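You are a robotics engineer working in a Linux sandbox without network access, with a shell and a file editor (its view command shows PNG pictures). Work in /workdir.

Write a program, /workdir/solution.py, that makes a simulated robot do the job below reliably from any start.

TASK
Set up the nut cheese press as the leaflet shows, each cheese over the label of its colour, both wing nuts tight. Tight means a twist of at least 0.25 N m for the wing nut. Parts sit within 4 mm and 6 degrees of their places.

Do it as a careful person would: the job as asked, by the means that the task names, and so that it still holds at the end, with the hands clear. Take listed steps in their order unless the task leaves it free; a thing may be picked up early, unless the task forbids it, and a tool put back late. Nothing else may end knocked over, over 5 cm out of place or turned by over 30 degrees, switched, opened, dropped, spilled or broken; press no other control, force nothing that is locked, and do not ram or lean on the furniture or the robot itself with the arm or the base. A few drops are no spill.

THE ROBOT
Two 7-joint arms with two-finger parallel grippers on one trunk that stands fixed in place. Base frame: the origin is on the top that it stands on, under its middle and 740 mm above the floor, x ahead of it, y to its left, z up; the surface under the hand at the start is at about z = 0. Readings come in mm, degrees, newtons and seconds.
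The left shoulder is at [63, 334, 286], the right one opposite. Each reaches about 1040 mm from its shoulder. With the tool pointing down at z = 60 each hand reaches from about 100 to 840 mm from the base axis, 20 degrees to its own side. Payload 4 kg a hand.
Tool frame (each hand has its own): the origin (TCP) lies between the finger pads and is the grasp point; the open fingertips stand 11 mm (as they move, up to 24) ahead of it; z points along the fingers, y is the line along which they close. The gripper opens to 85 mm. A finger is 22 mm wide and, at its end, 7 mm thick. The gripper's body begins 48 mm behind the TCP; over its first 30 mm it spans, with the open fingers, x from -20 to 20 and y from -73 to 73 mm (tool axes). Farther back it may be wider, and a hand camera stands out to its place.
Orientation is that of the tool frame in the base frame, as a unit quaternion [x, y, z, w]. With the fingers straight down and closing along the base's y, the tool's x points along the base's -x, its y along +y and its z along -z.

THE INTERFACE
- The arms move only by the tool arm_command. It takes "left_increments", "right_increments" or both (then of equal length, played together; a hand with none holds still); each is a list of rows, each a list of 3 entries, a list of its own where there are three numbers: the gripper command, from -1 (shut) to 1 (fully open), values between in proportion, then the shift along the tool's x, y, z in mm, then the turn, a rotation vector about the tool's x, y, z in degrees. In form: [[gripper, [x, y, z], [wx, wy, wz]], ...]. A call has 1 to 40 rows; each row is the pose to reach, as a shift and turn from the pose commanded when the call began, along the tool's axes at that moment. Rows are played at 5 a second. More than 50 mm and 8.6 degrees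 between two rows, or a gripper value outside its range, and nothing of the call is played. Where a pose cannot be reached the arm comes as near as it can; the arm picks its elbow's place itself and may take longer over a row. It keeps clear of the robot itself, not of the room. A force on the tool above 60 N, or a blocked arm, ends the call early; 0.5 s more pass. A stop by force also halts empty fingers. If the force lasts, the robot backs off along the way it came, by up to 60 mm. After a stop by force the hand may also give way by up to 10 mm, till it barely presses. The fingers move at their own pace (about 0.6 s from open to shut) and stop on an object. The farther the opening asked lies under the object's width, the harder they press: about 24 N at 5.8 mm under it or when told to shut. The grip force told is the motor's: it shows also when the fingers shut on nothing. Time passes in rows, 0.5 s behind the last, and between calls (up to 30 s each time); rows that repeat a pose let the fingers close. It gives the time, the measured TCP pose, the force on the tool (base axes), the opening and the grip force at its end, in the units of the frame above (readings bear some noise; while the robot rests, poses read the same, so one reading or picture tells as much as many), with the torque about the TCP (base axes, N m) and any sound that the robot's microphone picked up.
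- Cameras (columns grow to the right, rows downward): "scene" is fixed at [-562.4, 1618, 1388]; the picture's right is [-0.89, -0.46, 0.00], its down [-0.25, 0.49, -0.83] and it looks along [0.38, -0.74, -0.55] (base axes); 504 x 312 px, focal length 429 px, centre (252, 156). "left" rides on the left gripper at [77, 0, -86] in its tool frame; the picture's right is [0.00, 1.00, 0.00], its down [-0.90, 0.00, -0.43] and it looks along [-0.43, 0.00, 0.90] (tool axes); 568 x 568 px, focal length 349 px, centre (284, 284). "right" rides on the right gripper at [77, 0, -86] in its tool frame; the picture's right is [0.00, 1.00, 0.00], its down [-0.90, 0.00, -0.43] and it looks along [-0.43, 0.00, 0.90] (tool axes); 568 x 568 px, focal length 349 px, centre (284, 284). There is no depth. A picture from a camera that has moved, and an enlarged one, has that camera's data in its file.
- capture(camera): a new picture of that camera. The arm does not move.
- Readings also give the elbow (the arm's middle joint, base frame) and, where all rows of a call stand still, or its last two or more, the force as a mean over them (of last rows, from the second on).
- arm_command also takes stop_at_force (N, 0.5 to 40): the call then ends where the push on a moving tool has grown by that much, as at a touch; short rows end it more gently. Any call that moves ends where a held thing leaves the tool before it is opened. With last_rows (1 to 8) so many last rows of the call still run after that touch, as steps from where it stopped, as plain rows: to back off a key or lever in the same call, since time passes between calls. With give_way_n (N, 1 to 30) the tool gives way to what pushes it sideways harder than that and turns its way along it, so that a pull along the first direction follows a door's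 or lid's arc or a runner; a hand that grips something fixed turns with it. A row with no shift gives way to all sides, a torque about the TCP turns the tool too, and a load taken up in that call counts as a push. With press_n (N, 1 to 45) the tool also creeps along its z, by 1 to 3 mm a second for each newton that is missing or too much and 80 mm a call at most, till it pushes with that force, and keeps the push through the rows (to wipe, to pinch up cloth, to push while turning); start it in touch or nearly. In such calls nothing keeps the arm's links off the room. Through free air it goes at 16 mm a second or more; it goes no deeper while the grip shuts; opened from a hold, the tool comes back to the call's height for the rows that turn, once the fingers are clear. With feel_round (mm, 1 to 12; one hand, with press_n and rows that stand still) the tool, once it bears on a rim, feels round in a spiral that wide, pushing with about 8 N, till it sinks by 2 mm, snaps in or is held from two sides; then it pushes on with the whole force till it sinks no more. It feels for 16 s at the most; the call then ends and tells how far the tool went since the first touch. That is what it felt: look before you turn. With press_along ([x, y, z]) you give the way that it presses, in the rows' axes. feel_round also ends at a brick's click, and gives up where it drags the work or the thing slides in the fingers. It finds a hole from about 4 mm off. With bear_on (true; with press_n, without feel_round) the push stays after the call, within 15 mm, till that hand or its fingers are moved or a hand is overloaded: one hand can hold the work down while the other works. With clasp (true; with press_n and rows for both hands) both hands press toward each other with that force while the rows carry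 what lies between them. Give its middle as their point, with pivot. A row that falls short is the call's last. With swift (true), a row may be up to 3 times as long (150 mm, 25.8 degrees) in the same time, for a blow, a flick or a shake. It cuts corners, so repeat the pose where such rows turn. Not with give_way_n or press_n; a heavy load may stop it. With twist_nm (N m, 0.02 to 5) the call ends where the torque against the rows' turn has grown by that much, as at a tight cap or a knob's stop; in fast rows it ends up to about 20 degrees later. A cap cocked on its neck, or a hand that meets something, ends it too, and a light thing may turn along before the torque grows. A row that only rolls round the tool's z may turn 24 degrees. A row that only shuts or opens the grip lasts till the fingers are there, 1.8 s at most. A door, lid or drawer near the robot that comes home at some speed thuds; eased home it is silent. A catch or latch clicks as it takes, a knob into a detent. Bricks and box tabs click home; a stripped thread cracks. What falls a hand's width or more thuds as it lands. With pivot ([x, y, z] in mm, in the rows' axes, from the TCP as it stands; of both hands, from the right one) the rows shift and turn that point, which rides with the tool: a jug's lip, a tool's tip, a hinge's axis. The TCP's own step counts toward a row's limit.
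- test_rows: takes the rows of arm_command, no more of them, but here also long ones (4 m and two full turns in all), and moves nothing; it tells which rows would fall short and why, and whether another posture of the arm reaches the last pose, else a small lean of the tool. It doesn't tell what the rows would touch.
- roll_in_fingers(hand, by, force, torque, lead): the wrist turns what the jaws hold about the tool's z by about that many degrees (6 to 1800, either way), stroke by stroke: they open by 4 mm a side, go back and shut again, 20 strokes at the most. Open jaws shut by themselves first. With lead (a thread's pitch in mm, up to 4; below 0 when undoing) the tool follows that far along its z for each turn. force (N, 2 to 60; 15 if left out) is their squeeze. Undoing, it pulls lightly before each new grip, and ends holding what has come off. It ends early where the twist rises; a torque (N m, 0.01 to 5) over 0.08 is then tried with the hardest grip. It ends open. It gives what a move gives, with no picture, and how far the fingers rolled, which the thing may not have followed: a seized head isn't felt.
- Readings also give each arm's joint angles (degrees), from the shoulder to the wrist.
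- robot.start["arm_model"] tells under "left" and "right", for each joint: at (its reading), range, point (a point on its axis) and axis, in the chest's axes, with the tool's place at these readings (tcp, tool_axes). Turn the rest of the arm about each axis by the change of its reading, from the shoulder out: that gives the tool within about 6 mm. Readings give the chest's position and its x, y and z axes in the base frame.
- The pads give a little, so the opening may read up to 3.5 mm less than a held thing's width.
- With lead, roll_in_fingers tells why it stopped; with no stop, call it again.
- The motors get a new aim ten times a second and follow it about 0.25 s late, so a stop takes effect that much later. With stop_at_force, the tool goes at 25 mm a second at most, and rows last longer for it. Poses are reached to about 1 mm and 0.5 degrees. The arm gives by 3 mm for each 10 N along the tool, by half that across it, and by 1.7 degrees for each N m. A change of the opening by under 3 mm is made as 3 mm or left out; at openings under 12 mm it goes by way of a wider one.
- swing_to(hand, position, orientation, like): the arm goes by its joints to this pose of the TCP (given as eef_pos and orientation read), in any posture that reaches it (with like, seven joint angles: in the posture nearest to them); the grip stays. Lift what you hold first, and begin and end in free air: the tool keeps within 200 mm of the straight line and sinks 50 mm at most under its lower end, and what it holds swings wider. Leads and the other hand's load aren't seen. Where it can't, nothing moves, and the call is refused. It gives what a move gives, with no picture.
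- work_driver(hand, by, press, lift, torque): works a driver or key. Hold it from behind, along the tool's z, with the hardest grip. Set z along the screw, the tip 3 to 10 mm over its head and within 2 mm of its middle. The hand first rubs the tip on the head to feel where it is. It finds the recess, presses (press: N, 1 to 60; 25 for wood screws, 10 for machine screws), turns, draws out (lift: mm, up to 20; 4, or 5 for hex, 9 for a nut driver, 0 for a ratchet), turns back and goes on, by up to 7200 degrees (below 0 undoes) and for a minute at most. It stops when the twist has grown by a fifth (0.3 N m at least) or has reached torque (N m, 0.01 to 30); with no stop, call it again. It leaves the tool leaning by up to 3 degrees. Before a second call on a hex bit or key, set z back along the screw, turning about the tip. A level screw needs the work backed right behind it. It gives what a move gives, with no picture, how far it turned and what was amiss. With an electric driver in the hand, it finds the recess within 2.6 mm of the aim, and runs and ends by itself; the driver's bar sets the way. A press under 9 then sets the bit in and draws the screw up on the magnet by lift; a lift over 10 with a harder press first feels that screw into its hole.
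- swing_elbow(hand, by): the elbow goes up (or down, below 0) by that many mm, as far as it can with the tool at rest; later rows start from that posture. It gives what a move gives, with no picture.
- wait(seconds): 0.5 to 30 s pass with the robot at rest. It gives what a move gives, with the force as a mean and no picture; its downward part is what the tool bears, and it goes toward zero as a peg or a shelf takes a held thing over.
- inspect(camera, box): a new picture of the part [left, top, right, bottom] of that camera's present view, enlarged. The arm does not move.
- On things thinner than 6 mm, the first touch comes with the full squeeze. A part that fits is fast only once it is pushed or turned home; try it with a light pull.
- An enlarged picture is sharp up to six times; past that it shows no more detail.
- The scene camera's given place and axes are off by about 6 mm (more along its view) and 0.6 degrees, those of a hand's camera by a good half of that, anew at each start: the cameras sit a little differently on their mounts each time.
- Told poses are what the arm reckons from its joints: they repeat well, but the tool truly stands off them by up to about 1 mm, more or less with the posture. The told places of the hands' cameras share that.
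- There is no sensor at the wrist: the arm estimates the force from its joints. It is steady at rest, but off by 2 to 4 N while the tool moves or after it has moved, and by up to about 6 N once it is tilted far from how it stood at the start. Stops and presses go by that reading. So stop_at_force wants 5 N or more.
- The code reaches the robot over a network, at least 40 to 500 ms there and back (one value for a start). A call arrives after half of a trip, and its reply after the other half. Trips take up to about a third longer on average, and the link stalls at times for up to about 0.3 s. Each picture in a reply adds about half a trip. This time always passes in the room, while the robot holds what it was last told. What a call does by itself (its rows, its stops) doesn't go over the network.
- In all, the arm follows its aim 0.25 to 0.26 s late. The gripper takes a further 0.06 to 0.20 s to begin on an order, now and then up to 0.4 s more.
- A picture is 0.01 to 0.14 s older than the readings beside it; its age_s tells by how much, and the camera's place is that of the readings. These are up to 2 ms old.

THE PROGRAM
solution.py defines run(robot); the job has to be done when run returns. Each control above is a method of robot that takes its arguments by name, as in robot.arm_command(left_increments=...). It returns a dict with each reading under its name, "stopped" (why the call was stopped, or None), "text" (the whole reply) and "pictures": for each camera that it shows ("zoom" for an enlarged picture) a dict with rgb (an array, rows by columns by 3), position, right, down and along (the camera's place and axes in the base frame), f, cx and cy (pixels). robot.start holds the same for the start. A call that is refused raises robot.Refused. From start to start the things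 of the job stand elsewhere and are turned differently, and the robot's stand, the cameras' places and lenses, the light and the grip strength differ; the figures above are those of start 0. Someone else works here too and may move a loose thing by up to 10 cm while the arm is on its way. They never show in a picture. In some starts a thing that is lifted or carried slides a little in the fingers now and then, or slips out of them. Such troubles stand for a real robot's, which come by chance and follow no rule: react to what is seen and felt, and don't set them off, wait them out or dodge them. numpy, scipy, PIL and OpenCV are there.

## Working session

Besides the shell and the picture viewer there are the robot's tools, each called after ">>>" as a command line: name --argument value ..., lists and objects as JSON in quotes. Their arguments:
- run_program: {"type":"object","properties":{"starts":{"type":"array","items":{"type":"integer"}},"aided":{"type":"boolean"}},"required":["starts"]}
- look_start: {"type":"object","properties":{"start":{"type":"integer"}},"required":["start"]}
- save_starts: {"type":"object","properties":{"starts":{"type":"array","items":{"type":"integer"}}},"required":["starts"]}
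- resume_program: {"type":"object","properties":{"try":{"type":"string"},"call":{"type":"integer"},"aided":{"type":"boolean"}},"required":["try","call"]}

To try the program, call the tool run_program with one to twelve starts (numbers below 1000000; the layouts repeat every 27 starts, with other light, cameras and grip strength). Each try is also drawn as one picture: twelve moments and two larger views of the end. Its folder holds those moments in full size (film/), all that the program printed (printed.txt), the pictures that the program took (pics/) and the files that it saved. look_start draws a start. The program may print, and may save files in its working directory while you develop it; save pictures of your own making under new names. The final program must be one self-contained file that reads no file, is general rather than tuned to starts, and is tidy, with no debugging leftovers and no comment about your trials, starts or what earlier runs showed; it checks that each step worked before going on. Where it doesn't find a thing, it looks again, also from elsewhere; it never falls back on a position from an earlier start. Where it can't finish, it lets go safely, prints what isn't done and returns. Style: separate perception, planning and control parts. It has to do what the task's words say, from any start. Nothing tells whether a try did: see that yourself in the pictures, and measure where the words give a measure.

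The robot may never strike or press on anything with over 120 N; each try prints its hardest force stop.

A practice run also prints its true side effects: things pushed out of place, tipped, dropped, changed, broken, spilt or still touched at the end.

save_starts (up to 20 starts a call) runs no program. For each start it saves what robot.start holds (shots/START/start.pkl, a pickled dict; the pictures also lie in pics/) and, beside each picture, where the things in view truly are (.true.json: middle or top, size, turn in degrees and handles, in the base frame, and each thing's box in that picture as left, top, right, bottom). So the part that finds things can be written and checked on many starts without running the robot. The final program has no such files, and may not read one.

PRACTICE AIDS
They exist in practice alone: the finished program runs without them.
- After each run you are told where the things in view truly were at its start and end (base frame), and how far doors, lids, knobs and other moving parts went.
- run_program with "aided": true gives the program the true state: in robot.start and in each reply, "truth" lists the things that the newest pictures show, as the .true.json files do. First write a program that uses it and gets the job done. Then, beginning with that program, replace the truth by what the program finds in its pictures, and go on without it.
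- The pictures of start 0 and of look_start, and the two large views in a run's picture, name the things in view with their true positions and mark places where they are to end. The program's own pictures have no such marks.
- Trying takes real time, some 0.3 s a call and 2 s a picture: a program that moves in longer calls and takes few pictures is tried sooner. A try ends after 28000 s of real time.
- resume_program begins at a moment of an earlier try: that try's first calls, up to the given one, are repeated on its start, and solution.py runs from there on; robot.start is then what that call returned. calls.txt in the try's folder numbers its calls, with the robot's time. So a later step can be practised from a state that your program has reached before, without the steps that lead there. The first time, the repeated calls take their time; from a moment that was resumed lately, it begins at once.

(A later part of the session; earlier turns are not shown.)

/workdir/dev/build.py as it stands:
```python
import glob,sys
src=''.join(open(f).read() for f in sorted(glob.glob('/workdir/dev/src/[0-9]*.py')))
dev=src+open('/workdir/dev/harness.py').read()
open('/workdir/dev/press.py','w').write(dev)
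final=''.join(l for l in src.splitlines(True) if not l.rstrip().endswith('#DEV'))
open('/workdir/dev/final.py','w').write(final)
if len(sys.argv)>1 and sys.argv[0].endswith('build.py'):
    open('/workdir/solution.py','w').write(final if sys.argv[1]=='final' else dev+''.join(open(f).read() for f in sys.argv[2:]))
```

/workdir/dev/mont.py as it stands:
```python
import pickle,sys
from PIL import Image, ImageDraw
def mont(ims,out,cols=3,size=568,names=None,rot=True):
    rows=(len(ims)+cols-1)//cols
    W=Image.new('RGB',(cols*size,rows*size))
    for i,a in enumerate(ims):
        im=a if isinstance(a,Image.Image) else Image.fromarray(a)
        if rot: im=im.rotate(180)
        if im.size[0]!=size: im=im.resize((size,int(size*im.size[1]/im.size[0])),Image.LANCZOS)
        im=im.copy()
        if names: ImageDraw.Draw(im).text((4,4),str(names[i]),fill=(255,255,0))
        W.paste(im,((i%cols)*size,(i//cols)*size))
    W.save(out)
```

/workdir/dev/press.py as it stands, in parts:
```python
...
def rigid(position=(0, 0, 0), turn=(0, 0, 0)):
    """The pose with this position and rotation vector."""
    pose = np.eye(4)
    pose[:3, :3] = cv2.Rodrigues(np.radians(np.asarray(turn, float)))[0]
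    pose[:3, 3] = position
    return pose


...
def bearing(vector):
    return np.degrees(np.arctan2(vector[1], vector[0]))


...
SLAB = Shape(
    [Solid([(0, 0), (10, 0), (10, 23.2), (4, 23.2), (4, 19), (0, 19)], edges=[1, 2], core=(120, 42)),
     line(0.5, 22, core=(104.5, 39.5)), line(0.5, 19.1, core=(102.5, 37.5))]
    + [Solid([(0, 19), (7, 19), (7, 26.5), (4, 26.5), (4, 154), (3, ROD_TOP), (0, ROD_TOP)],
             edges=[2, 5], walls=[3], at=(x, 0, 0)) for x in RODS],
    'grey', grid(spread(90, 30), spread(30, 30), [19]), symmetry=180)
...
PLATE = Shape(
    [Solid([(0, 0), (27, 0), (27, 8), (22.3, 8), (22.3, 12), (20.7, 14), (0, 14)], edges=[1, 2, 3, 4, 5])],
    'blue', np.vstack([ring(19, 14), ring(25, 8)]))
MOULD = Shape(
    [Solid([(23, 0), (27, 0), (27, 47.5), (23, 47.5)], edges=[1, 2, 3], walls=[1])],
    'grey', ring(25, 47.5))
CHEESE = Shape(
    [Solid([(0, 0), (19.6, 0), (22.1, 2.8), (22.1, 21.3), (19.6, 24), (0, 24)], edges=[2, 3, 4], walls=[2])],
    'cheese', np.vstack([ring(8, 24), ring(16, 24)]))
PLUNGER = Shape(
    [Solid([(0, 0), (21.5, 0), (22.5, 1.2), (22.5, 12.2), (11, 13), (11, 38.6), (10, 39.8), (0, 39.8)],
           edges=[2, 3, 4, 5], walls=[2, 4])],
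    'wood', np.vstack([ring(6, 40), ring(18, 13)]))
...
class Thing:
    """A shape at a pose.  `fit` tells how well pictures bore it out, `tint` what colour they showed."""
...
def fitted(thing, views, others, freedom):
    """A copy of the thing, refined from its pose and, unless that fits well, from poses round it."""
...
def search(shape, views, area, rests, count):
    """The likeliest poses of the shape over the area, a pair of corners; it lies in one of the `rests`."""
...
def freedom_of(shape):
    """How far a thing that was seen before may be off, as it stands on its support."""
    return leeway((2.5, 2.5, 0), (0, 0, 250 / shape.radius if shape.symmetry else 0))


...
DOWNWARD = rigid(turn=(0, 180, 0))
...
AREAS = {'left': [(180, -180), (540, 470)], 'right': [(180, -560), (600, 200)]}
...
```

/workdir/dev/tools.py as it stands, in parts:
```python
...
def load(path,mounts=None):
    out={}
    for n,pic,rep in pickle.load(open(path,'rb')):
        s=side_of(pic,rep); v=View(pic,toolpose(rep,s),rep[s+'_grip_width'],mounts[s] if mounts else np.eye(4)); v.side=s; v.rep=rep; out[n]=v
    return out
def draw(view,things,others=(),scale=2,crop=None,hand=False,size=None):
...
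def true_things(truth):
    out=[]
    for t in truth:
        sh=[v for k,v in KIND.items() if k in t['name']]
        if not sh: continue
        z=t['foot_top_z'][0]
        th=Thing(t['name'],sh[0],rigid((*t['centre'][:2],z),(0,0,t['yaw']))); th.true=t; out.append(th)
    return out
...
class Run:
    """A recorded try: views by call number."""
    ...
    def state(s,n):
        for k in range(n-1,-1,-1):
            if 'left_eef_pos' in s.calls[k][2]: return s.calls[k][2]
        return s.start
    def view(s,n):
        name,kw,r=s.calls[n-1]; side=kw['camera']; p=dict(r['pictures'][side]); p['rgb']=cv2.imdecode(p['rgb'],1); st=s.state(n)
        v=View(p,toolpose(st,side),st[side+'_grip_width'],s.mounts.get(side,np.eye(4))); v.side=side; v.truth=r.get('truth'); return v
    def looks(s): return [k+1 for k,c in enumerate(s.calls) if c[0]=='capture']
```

```bash
cd /workdir && cat > /tmp/a2.py <<'EOF'
import sys; sys.path.insert(0,'/workdir/dev')
from tools import *
R=Run('009_start3')
ims=[]
for n,sh,h in ((39,PLATE,31.4),(72,MOULD,46.8),(116,CHEESE,36.4),(149,PLUNGER,46.8+3.6),(162,PLUNGER,55.5),(155,PLUNGER,None)):
    v=R.view(n); T=v.hand.pose
    if sh is CHEESE: pose=rigid((346.9-1.0,-87.2,91.3))
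    elif h: pose=T@rigid((0,0,h))@DOWNWARD
    else: pose=rigid((347,-87,61))
    t=Thing('x',sh,pose)
    print(n,pose[:3,3])
    ims.append(draw(v,[t],crop=(t.middle,50),hand=True,size=520))
mont(ims,'/tmp/m.png',3,520,rot=False)
EOF
python /tmp/a2.py
```

```text
39 [344.23 -86.37  37.8 ]
72 [345.73 -85.79  49.1 ]
116 [345.9 -87.2  91.3]
149 [346.32 -86.86  88.2 ]
162 [347.53 -23.01  82.7 ]
155 [347. -87.  61.]
```

View /tmp/m.png

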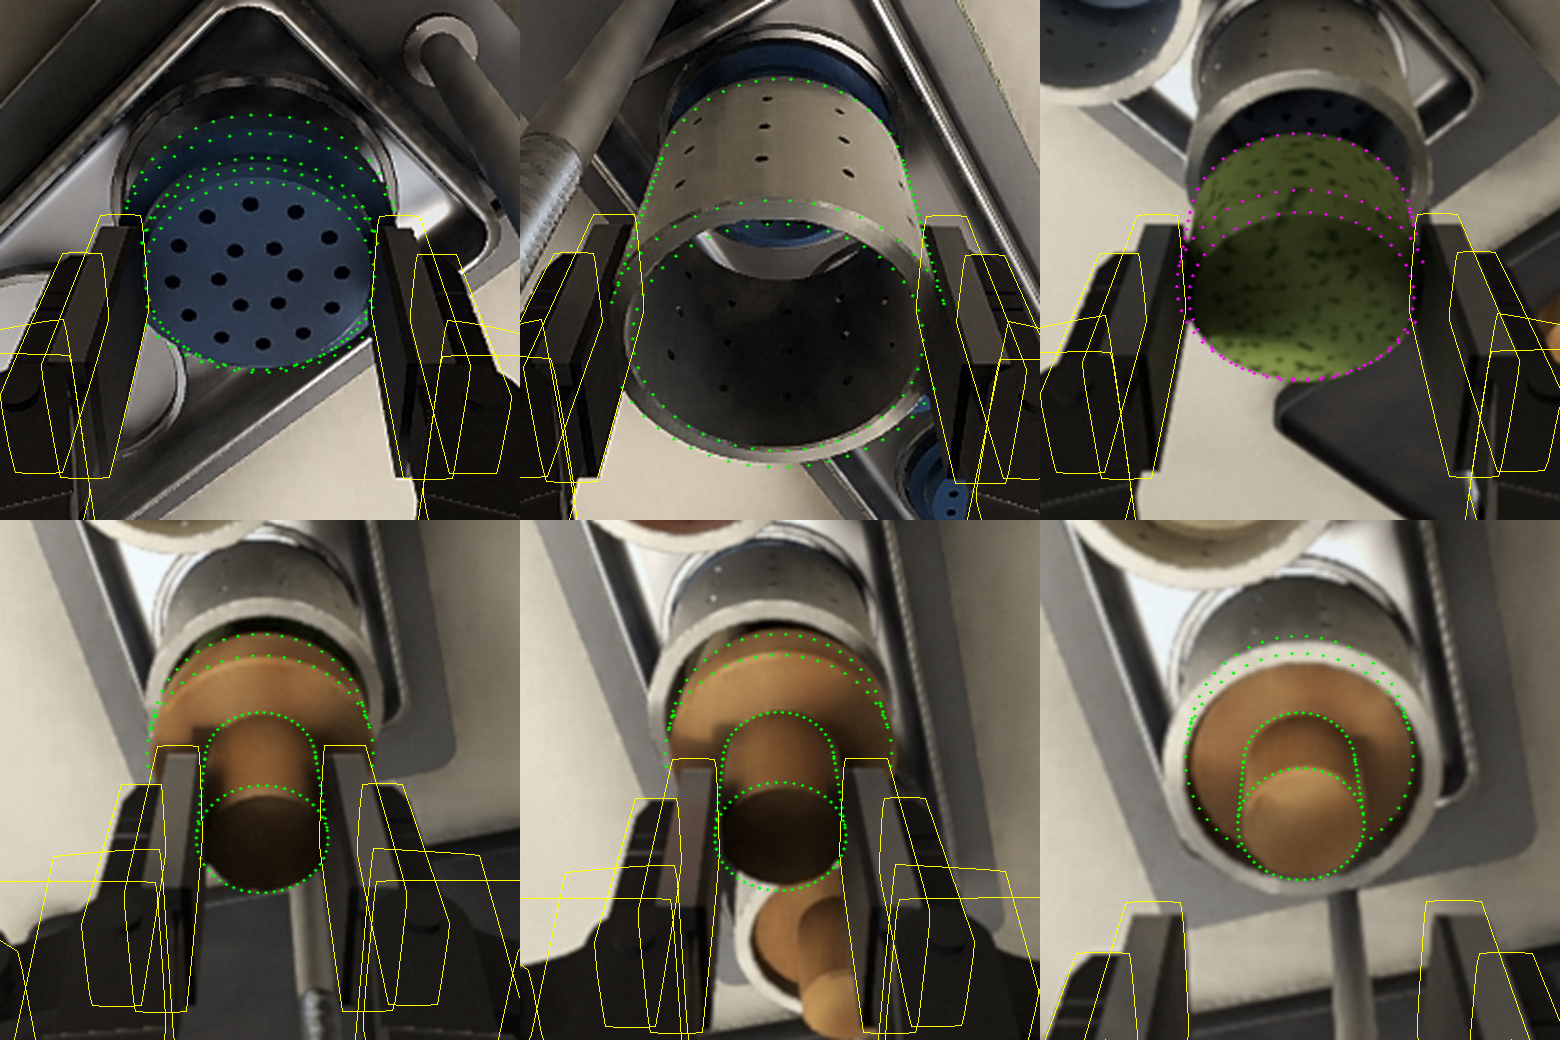

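```bash
cd /workdir && cat > /tmp/a3.py <<'EOF'
import sys; sys.path.insert(0,'/workdir/dev')
from tools import *
for s in (0,10,9,3):
    R=Run('009_start%d'%s)
    print('start',s)
    last=None
    for n in R.looks():
        r=R.calls[n-1][2]
        m=sorted([tuple(int(x) for x in t['centre'][:2]) for t in r['truth'] if 'mould' in t['name'] and t['centre'][1]>120])
        if m and m!=last: print('  ',n,R.state(n)['left_eef_pos'],m); last=m
EOF
python /tmp/a3.py; cat runs/009_start0/printed.txt; tail -12 runs/009_start0/log.txt | cut -c1-250
```

```text
start 0
   2 [450.1, -10.4, 279.7] [(272, 355), (274, 270), (275, 185)]
   69 [373.7, -88.9, 96.3] [(272, 355), (274, 270)]
   80 [386.0, -20.3, 97.8] [(272, 355)]
start 10
   2 [449.9, -10.2, 279.8] [(275, 387), (277, 302), (278, 217)]
   82 [374.4, -98.3, 96.8] [(275, 387), (277, 302)]
   93 [375.6, -31.0, 98.4] [(275, 387)]
start 9
   2 [449.6, -9.4, 280.5] [(255, 357), (256, 272), (257, 187)]
   53 [342.6, 358.8, 95.4] [(255, 357), (256, 272), (333, 210)]
   75 [348.4, -80.8, 96.0] [(255, 357), (256, 272)]
   86 [352.5, -19.4, 97.7] [(255, 357)]
start 3
   2 [450.1, -10.0, 281.0] [(278, 195), (278, 280), (278, 365)]
   72 [345.9, -85.9, 95.9] [(278, 280), (278, 365)]
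   93 [348.9, -19.3, 97.8] [(278, 365)]
Not done: the fingers missed the cheese
#93 seat mould [0.24 0.69 0.38] [0.5 0.1 3.5]
#94    l t=191.7 n=4 [393.6  36.7 134.1 112.   11.1   4.3] e [ 0.2  0.  -0.9] [ 0.   0.  -0.2] w 60.00 0.10 F [0.8 0.5 0.1] Tz 0.03 sw 14 q7 10 
#95 check mould 0.81 [-0.01 -0.84 -0.51] 0.10
#96    l t=195.8 n=12 [420.5 331.  228.3 112.2   0.2   0. ] e [ 0.5  1.  -1.7] [0.2 0.  0. ] w 60.00 0.10 F [-1.2 -0.9 -0.5] Tz 0.08 sw 5 q7 64 
#96 ===== cheese
#96 grasp cheese 1.25 [ 272.82 -233.17   39.96  210.     -3.      5.2 ]
#97    r t=198.2 n=5 [ 271.8 -233.3   99.9  210.1   -3.2    5.3] e [-1.02 -0.13 -0.06] [-0.2  0.1  0.1] w 58.00 0.10 F [ 2.   0.5 -0.6] Tz 0.03 sw -3 q7 1 
#98 follow cheese 0.78 [ 270.44 -234.45    4.  ] [-0.35 -0.11  0.  ]
#99    r t=200.0 n=1 [ 273.1 -233.5   65.5  209.9   -3.1    5.3] e [-0.4  -0.35 -0.52] [-0.1  0.1  0. ] w 58.00 0.10 F [ 0.   1.3 -1.4] Tz -0.03 sw -3 q7 -0 
#100    r t=202.1 n=6 [ 272.2 -233.2   40.1  210.1   -3.2    5.2] e [-0.67 -0.27 -0.38] [-0.2  0.   0.2] w 58.00 0.00 F [ 0.9  2.2 -1.9] Tz 0.16 sw -3 q7 -1 stop_at_force
#101    r t=204.2 n=1 [ 272.6 -233.1   39.7  210.1   -3.2    5.2] e [-0.27 -0.17 -0.78] [-0.2  0.   0.2] w 42.00 0.10 F [ 1.   1.8 -2.5] Tz 0.06 sw -3 q7 -1  stopped in row 1 (right hand): the held thing left the tool; the commanded pose is now the m
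#101 real 472 s
```

```bash
cd /workdir && cat > /tmp/a3.py <<'EOF'
import sys; sys.path.insert(0,'/workdir/dev')
from tools import *
R=Run('009_start9')
for n in R.looks():
    r=R.calls[n-1][2]
    m=sorted([tuple(int(x) for x in t['centre'][:2]) for t in r['truth'] if 'mould' in t['name'] and t['centre'][1]>120])
    print('  ',n,R.state(n)['time_s'],R.state(n)['left_eef_pos'],m)
    if n>66: break
ims=[R.view(n).rgb.astype(np.uint8) for n in (33,43,53)]
mont(ims,'/tmp/m.png',3,480)
EOF
python /tmp/a3.py
```

```text
   2 1.7 [449.6, -9.4, 280.5] [(255, 357), (256, 272), (257, 187)]
   4 4.3 [269.9, -19.3, 200.2] [(255, 357), (256, 272), (257, 187)]
   6 8.3 [410.5, 280.4, 265.2] [(255, 357), (256, 272), (257, 187)]
   8 11.9 [385.7, 289.8, 200.6] [(255, 357), (256, 272), (257, 187)]
   10 15.5 [350.7, 280.7, 134.9] [(255, 357), (256, 272), (257, 187)]
   12 23.4 [350.8, 280.6, 135.2] [(255, 357), (256, 272), (257, 187)]
   14 27.0 [350.8, 280.7, 135.2] [(255, 357), (256, 272), (257, 187)]
   16 31.2 [350.8, 280.7, 135.2] [(255, 357), (256, 272), (257, 187)]
   18 34.6 [350.8, 280.7, 135.2] [(255, 357), (256, 272), (257, 187)]
   20 44.3 [433.4, 273.8, 136.9] [(255, 357), (256, 272), (257, 187)]
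   25 54.1 [349.6, -15.6, 60.2] [(255, 357), (256, 272), (257, 187)]
   29 59.6 [349.7, -16.9, 98.7] [(255, 357), (256, 272), (257, 187)]
   31 62.7 [344.1, 188.8, 93.7] [(255, 357), (256, 272), (257, 187)]
   36 71.3 [348.7, -81.3, 70.0] [(255, 357), (256, 272), (257, 187)]
   40 76.7 [350.3, -79.9, 106.5] [(255, 357), (256, 272), (257, 187)]
   42 81.5 [343.4, 273.3, 95.4] [(255, 357), (256, 272), (257, 187)]
   47 89.9 [348.7, -14.8, 70.1] [(255, 357), (256, 272), (257, 187)]
   51 94.9 [351.0, -14.6, 108.7] [(255, 357), (256, 272), (257, 187)]
   53 98.9 [342.6, 358.8, 95.4] [(255, 357), (256, 272), (333, 210)]
   58 107.7 [348.8, 51.7, 68.8] [(255, 357), (256, 272), (333, 210)]
   62 112.5 [350.3, 50.8, 109.3] [(255, 357), (256, 272), (333, 210)]
   64 115.4 [258.4, 188.8, 111.6] [(255, 357), (256, 272), (333, 210)]
   66 117.3 [279.4, 199.8, 170.5] [(255, 357), (256, 272), (333, 210)]
   68 121.5 [257.5, 162.5, 169.9] [(255, 357), (256, 272), (333, 210)]Traceback (most recent call last):
  File "/tmp/a3.py", line 9, in <module>
    ims=[R.view(n).rgb.astype(np.uint8) for n in (33,43,53)]
         ~~~~~~^^^
  File "/workdir/dev/tools.py", line 55, in view
    name,kw,r=s.calls[n-1]; side=kw['camera']; p=dict(r['pictures'][side]); p['rgb']=cv2.imdecode(p['rgb'],1); st=s.state(n)
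                                 ~~^^^^^^^^^^
KeyError: 'camera'
```

```bash
cd /workdir && grep -A22 "===== cheese" runs/009_start10/log.txt | cut -c1-250 | tail -32; python - <<'EOF'
import json,glob,collections
c=collections.Counter()
for f in glob.glob('/workdir/shots/*/**/*.true.json',recursive=True):
    d=json.load(open(f)); d=d if isinstance(d,list) else d.get('things',[])
    for t in d: c[(t['name'],tuple(t.get('size',())))]+=1
for k,v in sorted(c.items()): print(k,v)
EOF
grep -h "cheese" runs/00[1-7]*/printed.txt | head
```

```text
#109 ===== cheese
#109 grasp cheese 1.41 [ 272.   -234.83   39.96  210.     -3.      5.2 ]
#110    r t=238.2 n=5 [ 270.8 -235.2  100.3  210.4   -2.9    5.5] e [-1.2  -0.37  0.34] [0.1 0.3 0.4] w 58.30 0.00 F [-1.8 -0.7 -0.7] Tz 0.04 sw -7 q7 -6 
#111 follow cheese 0.80 [ 269.54 -235.71    4.  ] [-0.43  0.29  0.  ]
#112    r t=240.0 n=1 [ 272.1 -234.2   65.9  209.8   -2.8    5.5] e [ 0.53  0.34 -0.06] [0.2 0.4 0.2] w 58.00 0.00 F [-1.6 -0.1  0.1] Tz 0.17 sw -7 q7 -10 
#113    r t=242.1 n=6 [ 272.2 -234.8   40.2  209.8   -2.8    5.4] e [1.15 0.08 0.18] [0.3 0.3 0.2] w 58.00 0.00 F [-0.9  0.4  0.8] Tz 0.14 sw -6 q7 -12 stop_at_force
#114    r t=243.3 n=1 [ 271.9 -234.9   40.1  209.8   -3.1    5.1] e [ 0.85 -0.02  0.08] [-0.1 -0.1  0.3] w 42.80 1.80 F [-1.2  0.4  0.9] Tz 0.13 sw -6 q7 -13 
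#115    r t=246.6 n=11 [374.7 -97.1 126.7 225.6  -4.4   4.2] e [ 0.51  0.06 -0.7 ] [0.  0.2 0.1] w 42.80 1.90 F [-1.   0.  -0.3] Tz 0.08 sw -13 q7 -6 
#116 held cheese 0.62 [-0.71 -0.57 -0.5 ] [-0.11 -0.01  0.01]
#116 follow mould 0.75 [ 373.68 -101.52   31.3 ] [ 1.15 -2.56  0.  ]
#117    r t=248.7 n=1 [376.6 -98.3 121.9 225.6  -4.3   4. ] e [1.12 0.74 0.31] [ 0.1 -0.   0.1] w 42.80 1.90 F [-1.3  0.4 -0.2] Tz 0.05 sw -13 q7 -6 
#117 entry [ -0.75  -0.74 -47.99] 74.91
#118    r t=250.8 n=6 [375.3 -99.3 104.6 225.6  -4.3   4.1] e [-0.55 -0.26 -0.31] [0.1 0.1 0.1] w 42.80 1.10 F [-0.4  0.5 -0.7] Tz 0.04 sw -13 q7 -6 stop_at_force
#118 seat cheese [  0.62   0.29 -30.7 ] [-0.4  0.5 -0.7]
#119    r t=252.6 n=4 [374.8 -99.8 159.9 225.6  -4.2   4. ] e [-1.05 -0.76 -0.01] [ 0.2 -0.1  0.1] w 50.40 0.10 F [-0.3  0.6 -2.8] Tz -0.05 sw -12 q7 -4 
#120 check cheese 0.74 [ 0.77  0.69 -0.72] 1.25
#120 ===== cheese
#120 grasp cheese 1.82 [ 272.94 -402.71   40.73  225.     -8.49    8.49]
#121    r t=257.4 n=14 [ 273.6 -402.2   99.7  225.4   -8.5    8.5] e [ 0.66  0.51 -1.03] [0.  0.1 0.4] w 58.30 0.00 F [-0.2 -0.6 -0.3] Tz 0.13 sw -4 q7 32 
#122 follow cheese 0.89 [ 269.71 -405.71    4.  ] [0.07 0.3  0.  ]
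#123    r t=259.2 n=1 [ 272.7 -402.    66.6  224.8   -8.3    8.5] e [-0.31  0.41 -0.13] [0.2 0.  0.2] w 58.30 0.10 F [-0.8 -0.9 -0.2] Tz 0.05 sw -4 q7 25 
#124    r t=261.2 n=6 [ 273.4 -402.7   40.7  224.8   -8.3    8.5] e [ 0.08  0.12 -0.16] [0.2 0.  0.2] w 58.30 0.00 F [-0.6 -0.5 -0.5] Tz 0.14 sw -2 q7 21 stop_at_force
#125    r t=263.8 n=1 [ 273.5 -403.    41.3  224.8   -8.5    8.4] e [ 0.18 -0.18  0.44] [ 0.1 -0.   0.3] w 44.10 7.20 F [-0.5 -0.3 -0.5] Tz 0.12 sw -2 q7 21  stopped in row 1 (right hand): the held thing left the tool; the commanded pose is now the m
#126    r t=265.1 n=16 [ 273.9 -402.2   77.   224.8   -8.6    8.1] e [-102.22 -369.47  -51.6 ] [-0.1 -0.3 -0.7] w 42.00 0.10 F [-1.6 -0.6 -2.3] Tz 0.07 sw -4 q7 27  stopped in row 2 (right hand): the held thing left the tool; the commanded pose is no
#126 real 641 s
('cheese mould', (54.0, 51.0, 48.0)) 342
('drain plate', (54.0, 54.0, 14.0)) 360
('drip pan', (206.0, 76.0, 18.0)) 120
('herb nut cheese', (44.0, 44.0, 24.0)) 120
('paprika nut cheese', (44.0, 44.0, 24.0)) 120
('plain nut cheese', (44.0, 44.0, 24.0)) 117
('press bar', (258.0, 32.0, 16.0)) 120
('press plunger', (45.0, 45.0, 40.0)) 360
('press slab', (260.0, 104.0, 156.0)) 120
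('press spring', (17.0, 17.0, 30.0)) 141
[{'name': 'press slab', 'centre': [345.0, -20.0, 78.0], 'size': [260.0, 104.0, 156.0], 'yaw': -90.0, 'tilt': 0, 'foot_top_z': [0.0, 156.0]}, {'name': 'drip pan', 'centre': [444.0, 309.0, 13.0], 'size': [206.0, 76.0, 18.0], 'yaw': -85.0, 'tilt': 0, 'foot_top_z': [4.0, 22.0]}, {'name': 'drain plate', 'centre': [347.0, 386.0, 11.0], 'size': [54.0, 54.0, 14.0], 'yaw': -85.0, 'tilt': 0, 'foot_top_z': [4.0, 18.0]}, {'name': 'cheese mould', 'centre': [260.0, 378.0, 28.0], 'size': [54.0, 51.0, 48.0], 'yaw': -85.0, 'tilt': 0, 'foot_top_z': [4.0, 52.0]}, {'name': 'paprika nut cheese', 'centre': [270.0, -320.0, 16.0], 'size': [44.0, 44.0, 24.0], 'yaw': -90.0, 'tilt': 0, 'foot_top_z': [4.0, 28.0]}, {'name': 'press plunger', 'centre': [348.0, -235.0, 24.0], 'size': [45.0, 45.0, 40.0], 'yaw': -90.0, 'tilt': 0, 'foot_top_z': [4.0, 44.0]}, {'name': 'drain plate', 'centre': [354.0, 301.0, 11.0], 'size': [54.0, 54.0, 14.0], 'yaw': -85.0, 'tilt': 0, 'foot_top_z': [4.0, 18.0]}, {'name': 'cheese mould', 'centre': [267.0, 294.0, 28.0], 'size': [54.0, 51.0, 48.0], 'yaw': -85.0, 'tilt': 0, 'foot_top_z': [4.0, 52.0]}, {'name': 'plain nut cheese', 'centre': [270.0, -405.0, 16.0], 'size': [44.0, 44.0, 24.0], 'yaw': -90.0, 'tilt': 0, 'foot_top_z': [4.0, 28.0]}, {'name': 'press plunger', 'centre': [348.0, -320.0, 24.0], 'size': [45.0, 45.0, 40.0], 'yaw': -90.0, 'tilt': 0, 'foot_top_z': [4.0, 44.0]}, {'name': 'drain plate', 'centre': [361.0, 216.0, 11.0], 'size': [54.0, 54.0, 14.0], 'yaw': -85.0, 'tilt': 0, 'foot_top_z': [4.0, 18.0]}, {'name': 'cheese mould', 'centre': [274.0, 209.0, 28.0], 'size': [54.0, 51.0, 48.0], 'yaw': -85.0, 'tilt': 0, 'foot_top_z': [4.0, 52.0]}, {'name': 'herb nut cheese', 'centre': [270.0, -235.0, 16.0], 'size': [44.0, 44.0, 24.0], 'yaw':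 -90.0, 'tilt': 0, 'foot_top_z': [4.0, 28.0]}, {'name': 'press plunger', 'centre': [348.0, -405.0, 24.0], 'size': [45.0, 45.0, 40.0], 'yaw': -90.0, 'tilt': 0, 'foot_top_z': [4.0, 44.0]}, {'name': 'press bar', 'centre': [480.0, -320.0, 24.0], 'size': [258.0, 32.0, 16.0], 'yaw': -90.0, 'tilt': 0, 'foot_top_z': [16.0, 32.0]}, {'name': 'press spring', 'centre': [449.0, -111.0, 15.0], 'size': [17.0, 17.0, 30.0], 'yaw': -116.0, 'tilt': 0, 'foot_top_z': [0.0, 30.0]}]
[{'name': 'press slab', 'centre': [345.0, -20.0, 78.0], 'size': [260.0, 104.0, 156.0], 'yaw': -90.0, 'tilt': 0, 'foot_top_z': [0.0, 156.0]}, {'name': 'drip pan', 'centre': [444.0, 309.0, 13.0], 'size': [206.0, 76.0, 18.0], 'yaw': -85.0, 'tilt': 0, 'foot_top_z': [4.0, 22.0]}, {'name': 'drain plate', 'centre': [347.0, 386.0, 11.0], 'size': [54.0, 54.0, 14.0], 'yaw': -85.0, 'tilt': 0, 'foot_top_z': [4.0, 18.0]}, {'name': 'cheese mould', 'centre': [260.0, 378.0, 28.0], 'size': [54.0, 51.0, 48.0], 'yaw': -85.0, 'tilt': 0, 'foot_top_z': [4.0, 52.0]}, {'name': 'paprika nut cheese', 'centre': [270.0, -320.0, 16.0], 'size': [44.0, 44.0, 24.0], 'yaw': -90.0, 'tilt': 0, 'foot_top_z': [4.0, 28.0]}, {'name': 'press plunger', 'centre': [348.0, -235.0, 24.0], 'size': [45.0, 45.0, 40.0], 'yaw': -90.0, 'tilt': 0, 'foot_top_z': [4.0, 44.0]}, {'name': 'drain plate', 'centre': [354.0, 301.0, 11.0], 'size': [54.0, 54.0, 14.0], 'yaw': -85.0, 'tilt': 0, 'foot_top_z': [4.0, 18.0]}, {'name': 'cheese mould', 'centre': [267.0, 294.0, 28.0], 'size': [54.0, 51.0, 48.0], 'yaw': -85.0, 'tilt': 0, 'foot_top_z': [4.0, 52.0]}, {'name': 'plain nut cheese', 'centre': [270.0, -405.0, 16.0], 'size': [44.0, 44.0, 24.0], 'yaw': -90.0, 'tilt': 0, 'foot_top_z': [4.0, 28.0]}, {'name': 'press plunger', 'centre': [348.0, -320.0, 24.0], 'size': [45.0, 45.0, 40.0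], 'yaw': -90.0, 'tilt': 0, 'foot_top_z': [4.0, 44.0]}, {'name': 'drain plate', 'centre': [361.0, 216.0, 11.0], 'size': [54.0, 54.0, 14.0], 'yaw': -85.0, 'tilt': 0, 'foot_top_z': [4.0, 18.0]}, {'name': 'cheese mould', 'centre': [274.0, 209.0, 28.0], 'size': [54.0, 51.0, 48.0], 'yaw': -85.0, 'tilt': 0, 'foot_top_z': [4.0, 52.0]}, {'name': 'herb nut cheese', 'centre': [270.0, -235.0, 16.0], 'size': [44.0, 44.0, 24.0], 'yaw': -90.0, 'tilt': 0, 'foot_top_z': [4.0, 28.0]}, {'name': 'press plunger', 'centre': [348.0, -405.0, 24.0], 'size': [45.0, 45.0, 40.0], 'yaw': -90.0, 'tilt': 0, 'foot_top_z': [4.0, 44.0]}, {'name': 'press bar', 'centre': [480.0, -320.0, 24.0], 'size': [258.0, 32.0, 16.0], 'yaw': -90.0, 'tilt': 0, 'foot_top_z': [16.0, 32.0]}, {'name': 'press spring', 'centre': [449.0, -111.0, 15.0], 'size': [17.0, 17.0, 30.0], 'yaw': -116.0, 'tilt': 0, 'foot_top_z': [0.0, 30.0]}]
[{'name': 'press slab', 'centre': [345.0, -20.0, 78.0], 'size': [260.0, 104.0, 156.0], 'yaw': -90.0, 'tilt': 0, 'foot_top_z': [0.0, 156.0]}, {'name': 'drip pan', 'centre': [444.0, 309.0, 13.0], 'size': [206.0, 76.0, 18.0], 'yaw': -85.0, 'tilt': 0, 'foot_top_z': [4.0, 22.0]}, {'name': 'drain plate', 'centre': [347.0, 386.0, 11.0], 'size': [54.0, 54.0, 14.0], 'yaw': -85.0, 'tilt': 0, 'foot_top_z': [4.0, 18.0]}, {'name': 'cheese mould', 'centre': [260.0, 378.0, 28.0], 'size': [54.0, 51.0, 48.0], 'yaw': -85.0, 'tilt': 0, 'foot_top_z': [4.0, 52.0]}, {'name': 'paprika nut cheese', 'centre': [270.0, -320.0, 16.0], 'size': [44.0, 44.0, 24.0], 'yaw': -90.0, 'tilt': 0, 'foot_top_z': [4.0, 28.0]}, {'name': 'press plunger', 'centre': [348.0, -235.0, 24.0], 'size': [45.0, 45.0, 40.0], 'yaw': -90.0, 'tilt': 0, 'foot_top_z': [4.0, 44.0]}, {'name': 'drain plate', 'centre': [354.0, 301.0, 11.0], 'size': [54.0, 54.0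, 14.0], 'yaw': -85.0, 'tilt': 0, 'foot_top_z': [4.0, 18.0]}, {'name': 'cheese mould', 'centre': [267.0, 294.0, 28.0], 'size': [54.0, 51.0, 48.0], 'yaw': -85.0, 'tilt': 0, 'foot_top_z': [4.0, 52.0]}, {'name': 'plain nut cheese', 'centre': [270.0, -405.0, 16.0], 'size': [44.0, 44.0, 24.0], 'yaw': -90.0, 'tilt': 0, 'foot_top_z': [4.0, 28.0]}, {'name': 'press plunger', 'centre': [348.0, -320.0, 24.0], 'size': [45.0, 45.0, 40.0], 'yaw': -90.0, 'tilt': 0, 'foot_top_z': [4.0, 44.0]}, {'name': 'drain plate', 'centre': [361.0, 216.0, 11.0], 'size': [54.0, 54.0, 14.0], 'yaw': -85.0, 'tilt': 0, 'foot_top_z': [4.0, 18.0]}, {'name': 'cheese mould', 'centre': [274.0, 209.0, 28.0], 'size': [54.0, 51.0, 48.0], 'yaw': -85.0, 'tilt': 0, 'foot_top_z': [4.0, 52.0]}, {'name': 'herb nut cheese', 'centre': [270.0, -235.0, 16.0], 'size': [44.0, 44.0, 24.0], 'yaw': -90.0, 'tilt': 0, 'foot_top_z': [4.0, 28.0]}, {'name': 'press plunger', 'centre': [348.0, -405.0, 24.0], 'size': [45.0, 45.0, 40.0], 'yaw': -90.0, 'tilt': 0, 'foot_top_z': [4.0, 44.0]}, {'name': 'press bar', 'centre': [480.0, -320.0, 24.0], 'size': [258.0, 32.0, 16.0], 'yaw': -90.0, 'tilt': 0, 'foot_top_z': [16.0, 32.0]}, {'name': 'press spring', 'centre': [449.0, -111.0, 15.0], 'size': [17.0, 17.0, 30.0], 'yaw': -116.0, 'tilt': 0, 'foot_top_z': [0.0, 30.0]}]
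[{'name': 'press slab', 'centre': [345.0, -20.0, 78.0], 'size': [260.0, 104.0, 156.0], 'yaw': -90.0, 'tilt': 0, 'foot_top_z': [0.0, 156.0]}, {'name': 'drip pan', 'centre': [444.0, 309.0, 13.0], 'size': [206.0, 76.0, 18.0], 'yaw': -85.0, 'tilt': 0, 'foot_top_z': [4.0, 22.0]}, {'name': 'drain plate', 'centre': [347.0, 386.0, 11.0], 'size': [54.0, 54.0, 14.0], 'yaw': -85.0, 'tilt': 0, 'foot_top_z': [4.0, 18.0]}, {'name': 'cheese mould', 'centre': [260.0, 378.0, 28.0], 'size': [54.0, 51.0, 48.0], 'yaw': -85.0, 'tilt': 0, 'foot_top_z': [4.0, 52.0]}, {'name': 'paprika nut cheese', 'centre': [270.0, -320.0, 16.0], 'size': [44.0, 44.0, 24.0], 'yaw': -90.0, 'tilt': 0, 'foot_top_z': [4.0, 28.0]}, {'name': 'press plunger', 'centre': [348.0, -235.0, 24.0], 'size': [45.0, 45.0, 40.0], 'yaw': -90.0, 'tilt': 0, 'foot_top_z': [4.0, 44.0]}, {'name': 'drain plate', 'centre': [354.0, 301.0, 11.0], 'size': [54.0, 54.0, 14.0], 'yaw': -85.0, 'tilt': 0, 'foot_top_z': [4.0, 18.0]}, {'name': 'cheese mould', 'centre': [267.0, 294.0, 28.0], 'size': [54.0, 51.0, 48.0], 'yaw': -85.0, 'tilt': 0, 'foot_top_z': [4.0, 52.0]}, {'name': 'plain nut cheese', 'centre': [270.0, -405.0, 16.0], 'size': [44.0, 44.0, 24.0], 'yaw': -90.0, 'tilt': 0, 'foot_top_z': [4.0, 28.0]}, {'name': 'press plunger', 'centre': [348.0, -320.0, 24.0], 'size': [45.0, 45.0, 40.0], 'yaw': -90.0, 'tilt': 0, 'foot_top_z': [4.0, 44.0]}, {'name': 'drain plate', 'centre': [361.0, 216.0, 11.0], 'size': [54.0, 54.0, 14.0], 'yaw': -85.0, 'tilt': 0, 'foot_top_z': [4.0, 18.0]}, {'name': 'cheese mould', 'centre': [274.0, 209.0, 28.0], 'size': [54.0, 51.0, 48.0], 'yaw': -85.0, 'tilt': 0, 'foot_top_z': [4.0, 52.0]}, {'name': 'herb nut cheese', 'centre': [270.0, -235.0, 16.0], 'size': [44.0, 44.0, 24.0], 'yaw': -90.0, 'tilt': 0, 'foot_top_z': [4.0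, 28.0]}, {'name': 'press plunger', 'centre': [348.0, -405.0, 24.0], 'size': [45.0, 45.0, 40.0], 'yaw': -90.0, 'tilt': 0, 'foot_top_z': [4.0, 44.0]}, {'name': 'press bar', 'centre': [480.0, -320.0, 24.0], 'size': [258.0, 32.0, 16.0], 'yaw': -90.0, 'tilt': 0, 'foot_top_z': [16.0, 32.0]}, {'name': 'press spring', 'centre': [449.0, -111.0, 15.0], 'size': [17.0, 17.0, 30.0], 'yaw': -116.0, 'tilt': 0, 'foot_top_z': [0.0, 30.0]}]
[{'name': 'press slab', 'centre': [345.0, -20.0, 78.0], 'size': [260.0, 104.0, 156.0], 'yaw': -90.0, 'tilt': 0, 'foot_top_z': [0.0, 156.0]}, {'name': 'drip pan', 'centre': [444.0, 309.0, 13.0], 'size': [206.0, 76.0, 18.0], 'yaw': -85.0, 'tilt': 0, 'foot_top_z': [4.0, 22.0]}, {'name': 'drain plate', 'centre': [347.0, 386.0, 11.0], 'size': [54.0, 54.0, 14.0], 'yaw': -85.0, 'tilt': 0, 'foot_top_z': [4.0, 18.0]}, {'name': 'cheese mould', 'centre': [260.0, 378.0, 28.0], 'size': [54.0, 51.0, 48.0], 'yaw': -85.0, 'tilt': 0, 'foot_top_z': [4.0, 52.0]}, {'name': 'paprika nut cheese', 'centre': [270.0, -320.0, 16.0], 'size': [44.0, 44.0, 24.0], 'yaw': -90.0, 'tilt': 0, 'foot_top_z': [4.0, 28.0]}, {'name': 'press plunger', 'centre': [348.0, -235.0, 24.0], 'size': [45.0, 45.0, 40.0], 'yaw': -90.0, 'tilt': 0, 'foot_top_z': [4.0, 44.0]}, {'name': 'drain plate', 'centre': [354.0, 301.0, 11.0], 'size': [54.0, 54.0, 14.0], 'yaw': -85.0, 'tilt': 0, 'foot_top_z': [4.0, 18.0]}, {'name': 'cheese mould', 'centre': [267.0, 294.0, 28.0], 'size': [54.0, 51.0, 48.0], 'yaw': -85.0, 'tilt': 0, 'foot_top_z': [4.0, 52.0]}, {'name': 'plain nut cheese', 'centre': [270.0, -405.0, 16.0], 'size': [44.0, 44.0, 24.0], 'yaw': -90.0, 'tilt': 0, 'foot_top_z': [4.0, 28.0]}, {'name': 'press plunger', 'centre': [348.0, -320.0, 24.0], 'size': [45.0, 45.0, 40.0], 'yaw': -90.0, 'tilt': 0, 'foot_top_z':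 [4.0, 44.0]}, {'name': 'drain plate', 'centre': [361.0, 216.0, 11.0], 'size': [54.0, 54.0, 14.0], 'yaw': -85.0, 'tilt': 0, 'foot_top_z': [4.0, 18.0]}, {'name': 'cheese mould', 'centre': [274.0, 209.0, 28.0], 'size': [54.0, 51.0, 48.0], 'yaw': -85.0, 'tilt': 0, 'foot_top_z': [4.0, 52.0]}, {'name': 'herb nut cheese', 'centre': [270.0, -235.0, 16.0], 'size': [44.0, 44.0, 24.0], 'yaw': -90.0, 'tilt': 0, 'foot_top_z': [4.0, 28.0]}, {'name': 'press plunger', 'centre': [348.0, -405.0, 24.0], 'size': [45.0, 45.0, 40.0], 'yaw': -90.0, 'tilt': 0, 'foot_top_z': [4.0, 44.0]}, {'name': 'press bar', 'centre': [480.0, -320.0, 24.0], 'size': [258.0, 32.0, 16.0], 'yaw': -90.0, 'tilt': 0, 'foot_top_z': [16.0, 32.0]}, {'name': 'press spring', 'centre': [449.0, -111.0, 15.0], 'size': [17.0, 17.0, 30.0], 'yaw': -116.0, 'tilt': 0, 'foot_top_z': [0.0, 30.0]}]
cheese0 [ 302.24118507 -320.           75.51100407] None [303.5, -320.1, 159.1] [51.3, 46.2, 81.0, 116.5, -31.4, 82.3, -132.7]
cheese1 [ 267.00004192 -320.          105.15693112] None [268.9, -319.7, 198.9] [109.8, 31.5, 144.8, 145.0, -33.3, 53.9, -124.7]
== cheese0
== cheese1
== cheese2
```

```bash
cd /workdir && cat > /tmp/a4.py <<'EOF'
import sys; sys.path.insert(0,'/workdir/dev')
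from tools import *
R=Run('009_start5')
V=[R.view(n) for n in R.looks()]
print([ (t['centre'],t['yaw']) for t in V[0].truth if 'slab' in t['name']])
for p in search(SLAB,V,AREAS['left'],[np.eye(4)],5):
    t=fitted(Thing('',SLAB,p),V,[],freedom_of(SLAB)); print(p[:3,3],bearing(p[:3,0]),'->',t.fit,t.pose[:3,3],bearing(t.pose[:3,0]))
tt=[t for t in true_things(V[0].truth) if t.shape is SLAB][0]
for vs in (V,V[:2],V[:1],V[1:2]):
    t=fitted(tt,vs,[],freedom_of(SLAB)); print(t.fit,t.pose[:3,3],bearing(t.pose[:3,0]))
mont([draw(v,[t],scale=1.3) for v in V[:2]],'/tmp/m.png',2,738,rot=False)
EOF
python /tmp/a4.py
```

```text
[([352.0, -22.0, 78.0], -92.0)]
[440. 288.   0.] 92.81271076840179 -> 0.30564946668559256 [435.62 290.55   0.  ] 92.95608656725082
[428. 292.   0.] 92.81271076840179 -> 0.32330296474053144 [432.31 291.01   0.  ] 93.20427905246393
[444. 272.   0.] 90.30425912601254 -> 0.22568553636624478 [443.92 273.51   0.  ] 89.89681534515995
[360. -24.   0.] 85.28735584123407 -> 0.4156654439184002 [354.6  -22.16   0.  ] 86.0927033673483
[452. 292.   0.] 92.81271076840179 -> 0.2931601933242344 [448.67 291.81   0.  ] 93.07873689804788
0.665206569264428 [351.59 -21.81   0.  ] -92.38635039614044
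0.7349474103834384 [351.54 -21.5    0.  ] -92.35623217085052
0.7553659119912574 [351.67 -21.57   0.  ] -92.3382555858228
0.7258704451048964 [351.21 -21.35   0.  ] -92.46330041500387
```

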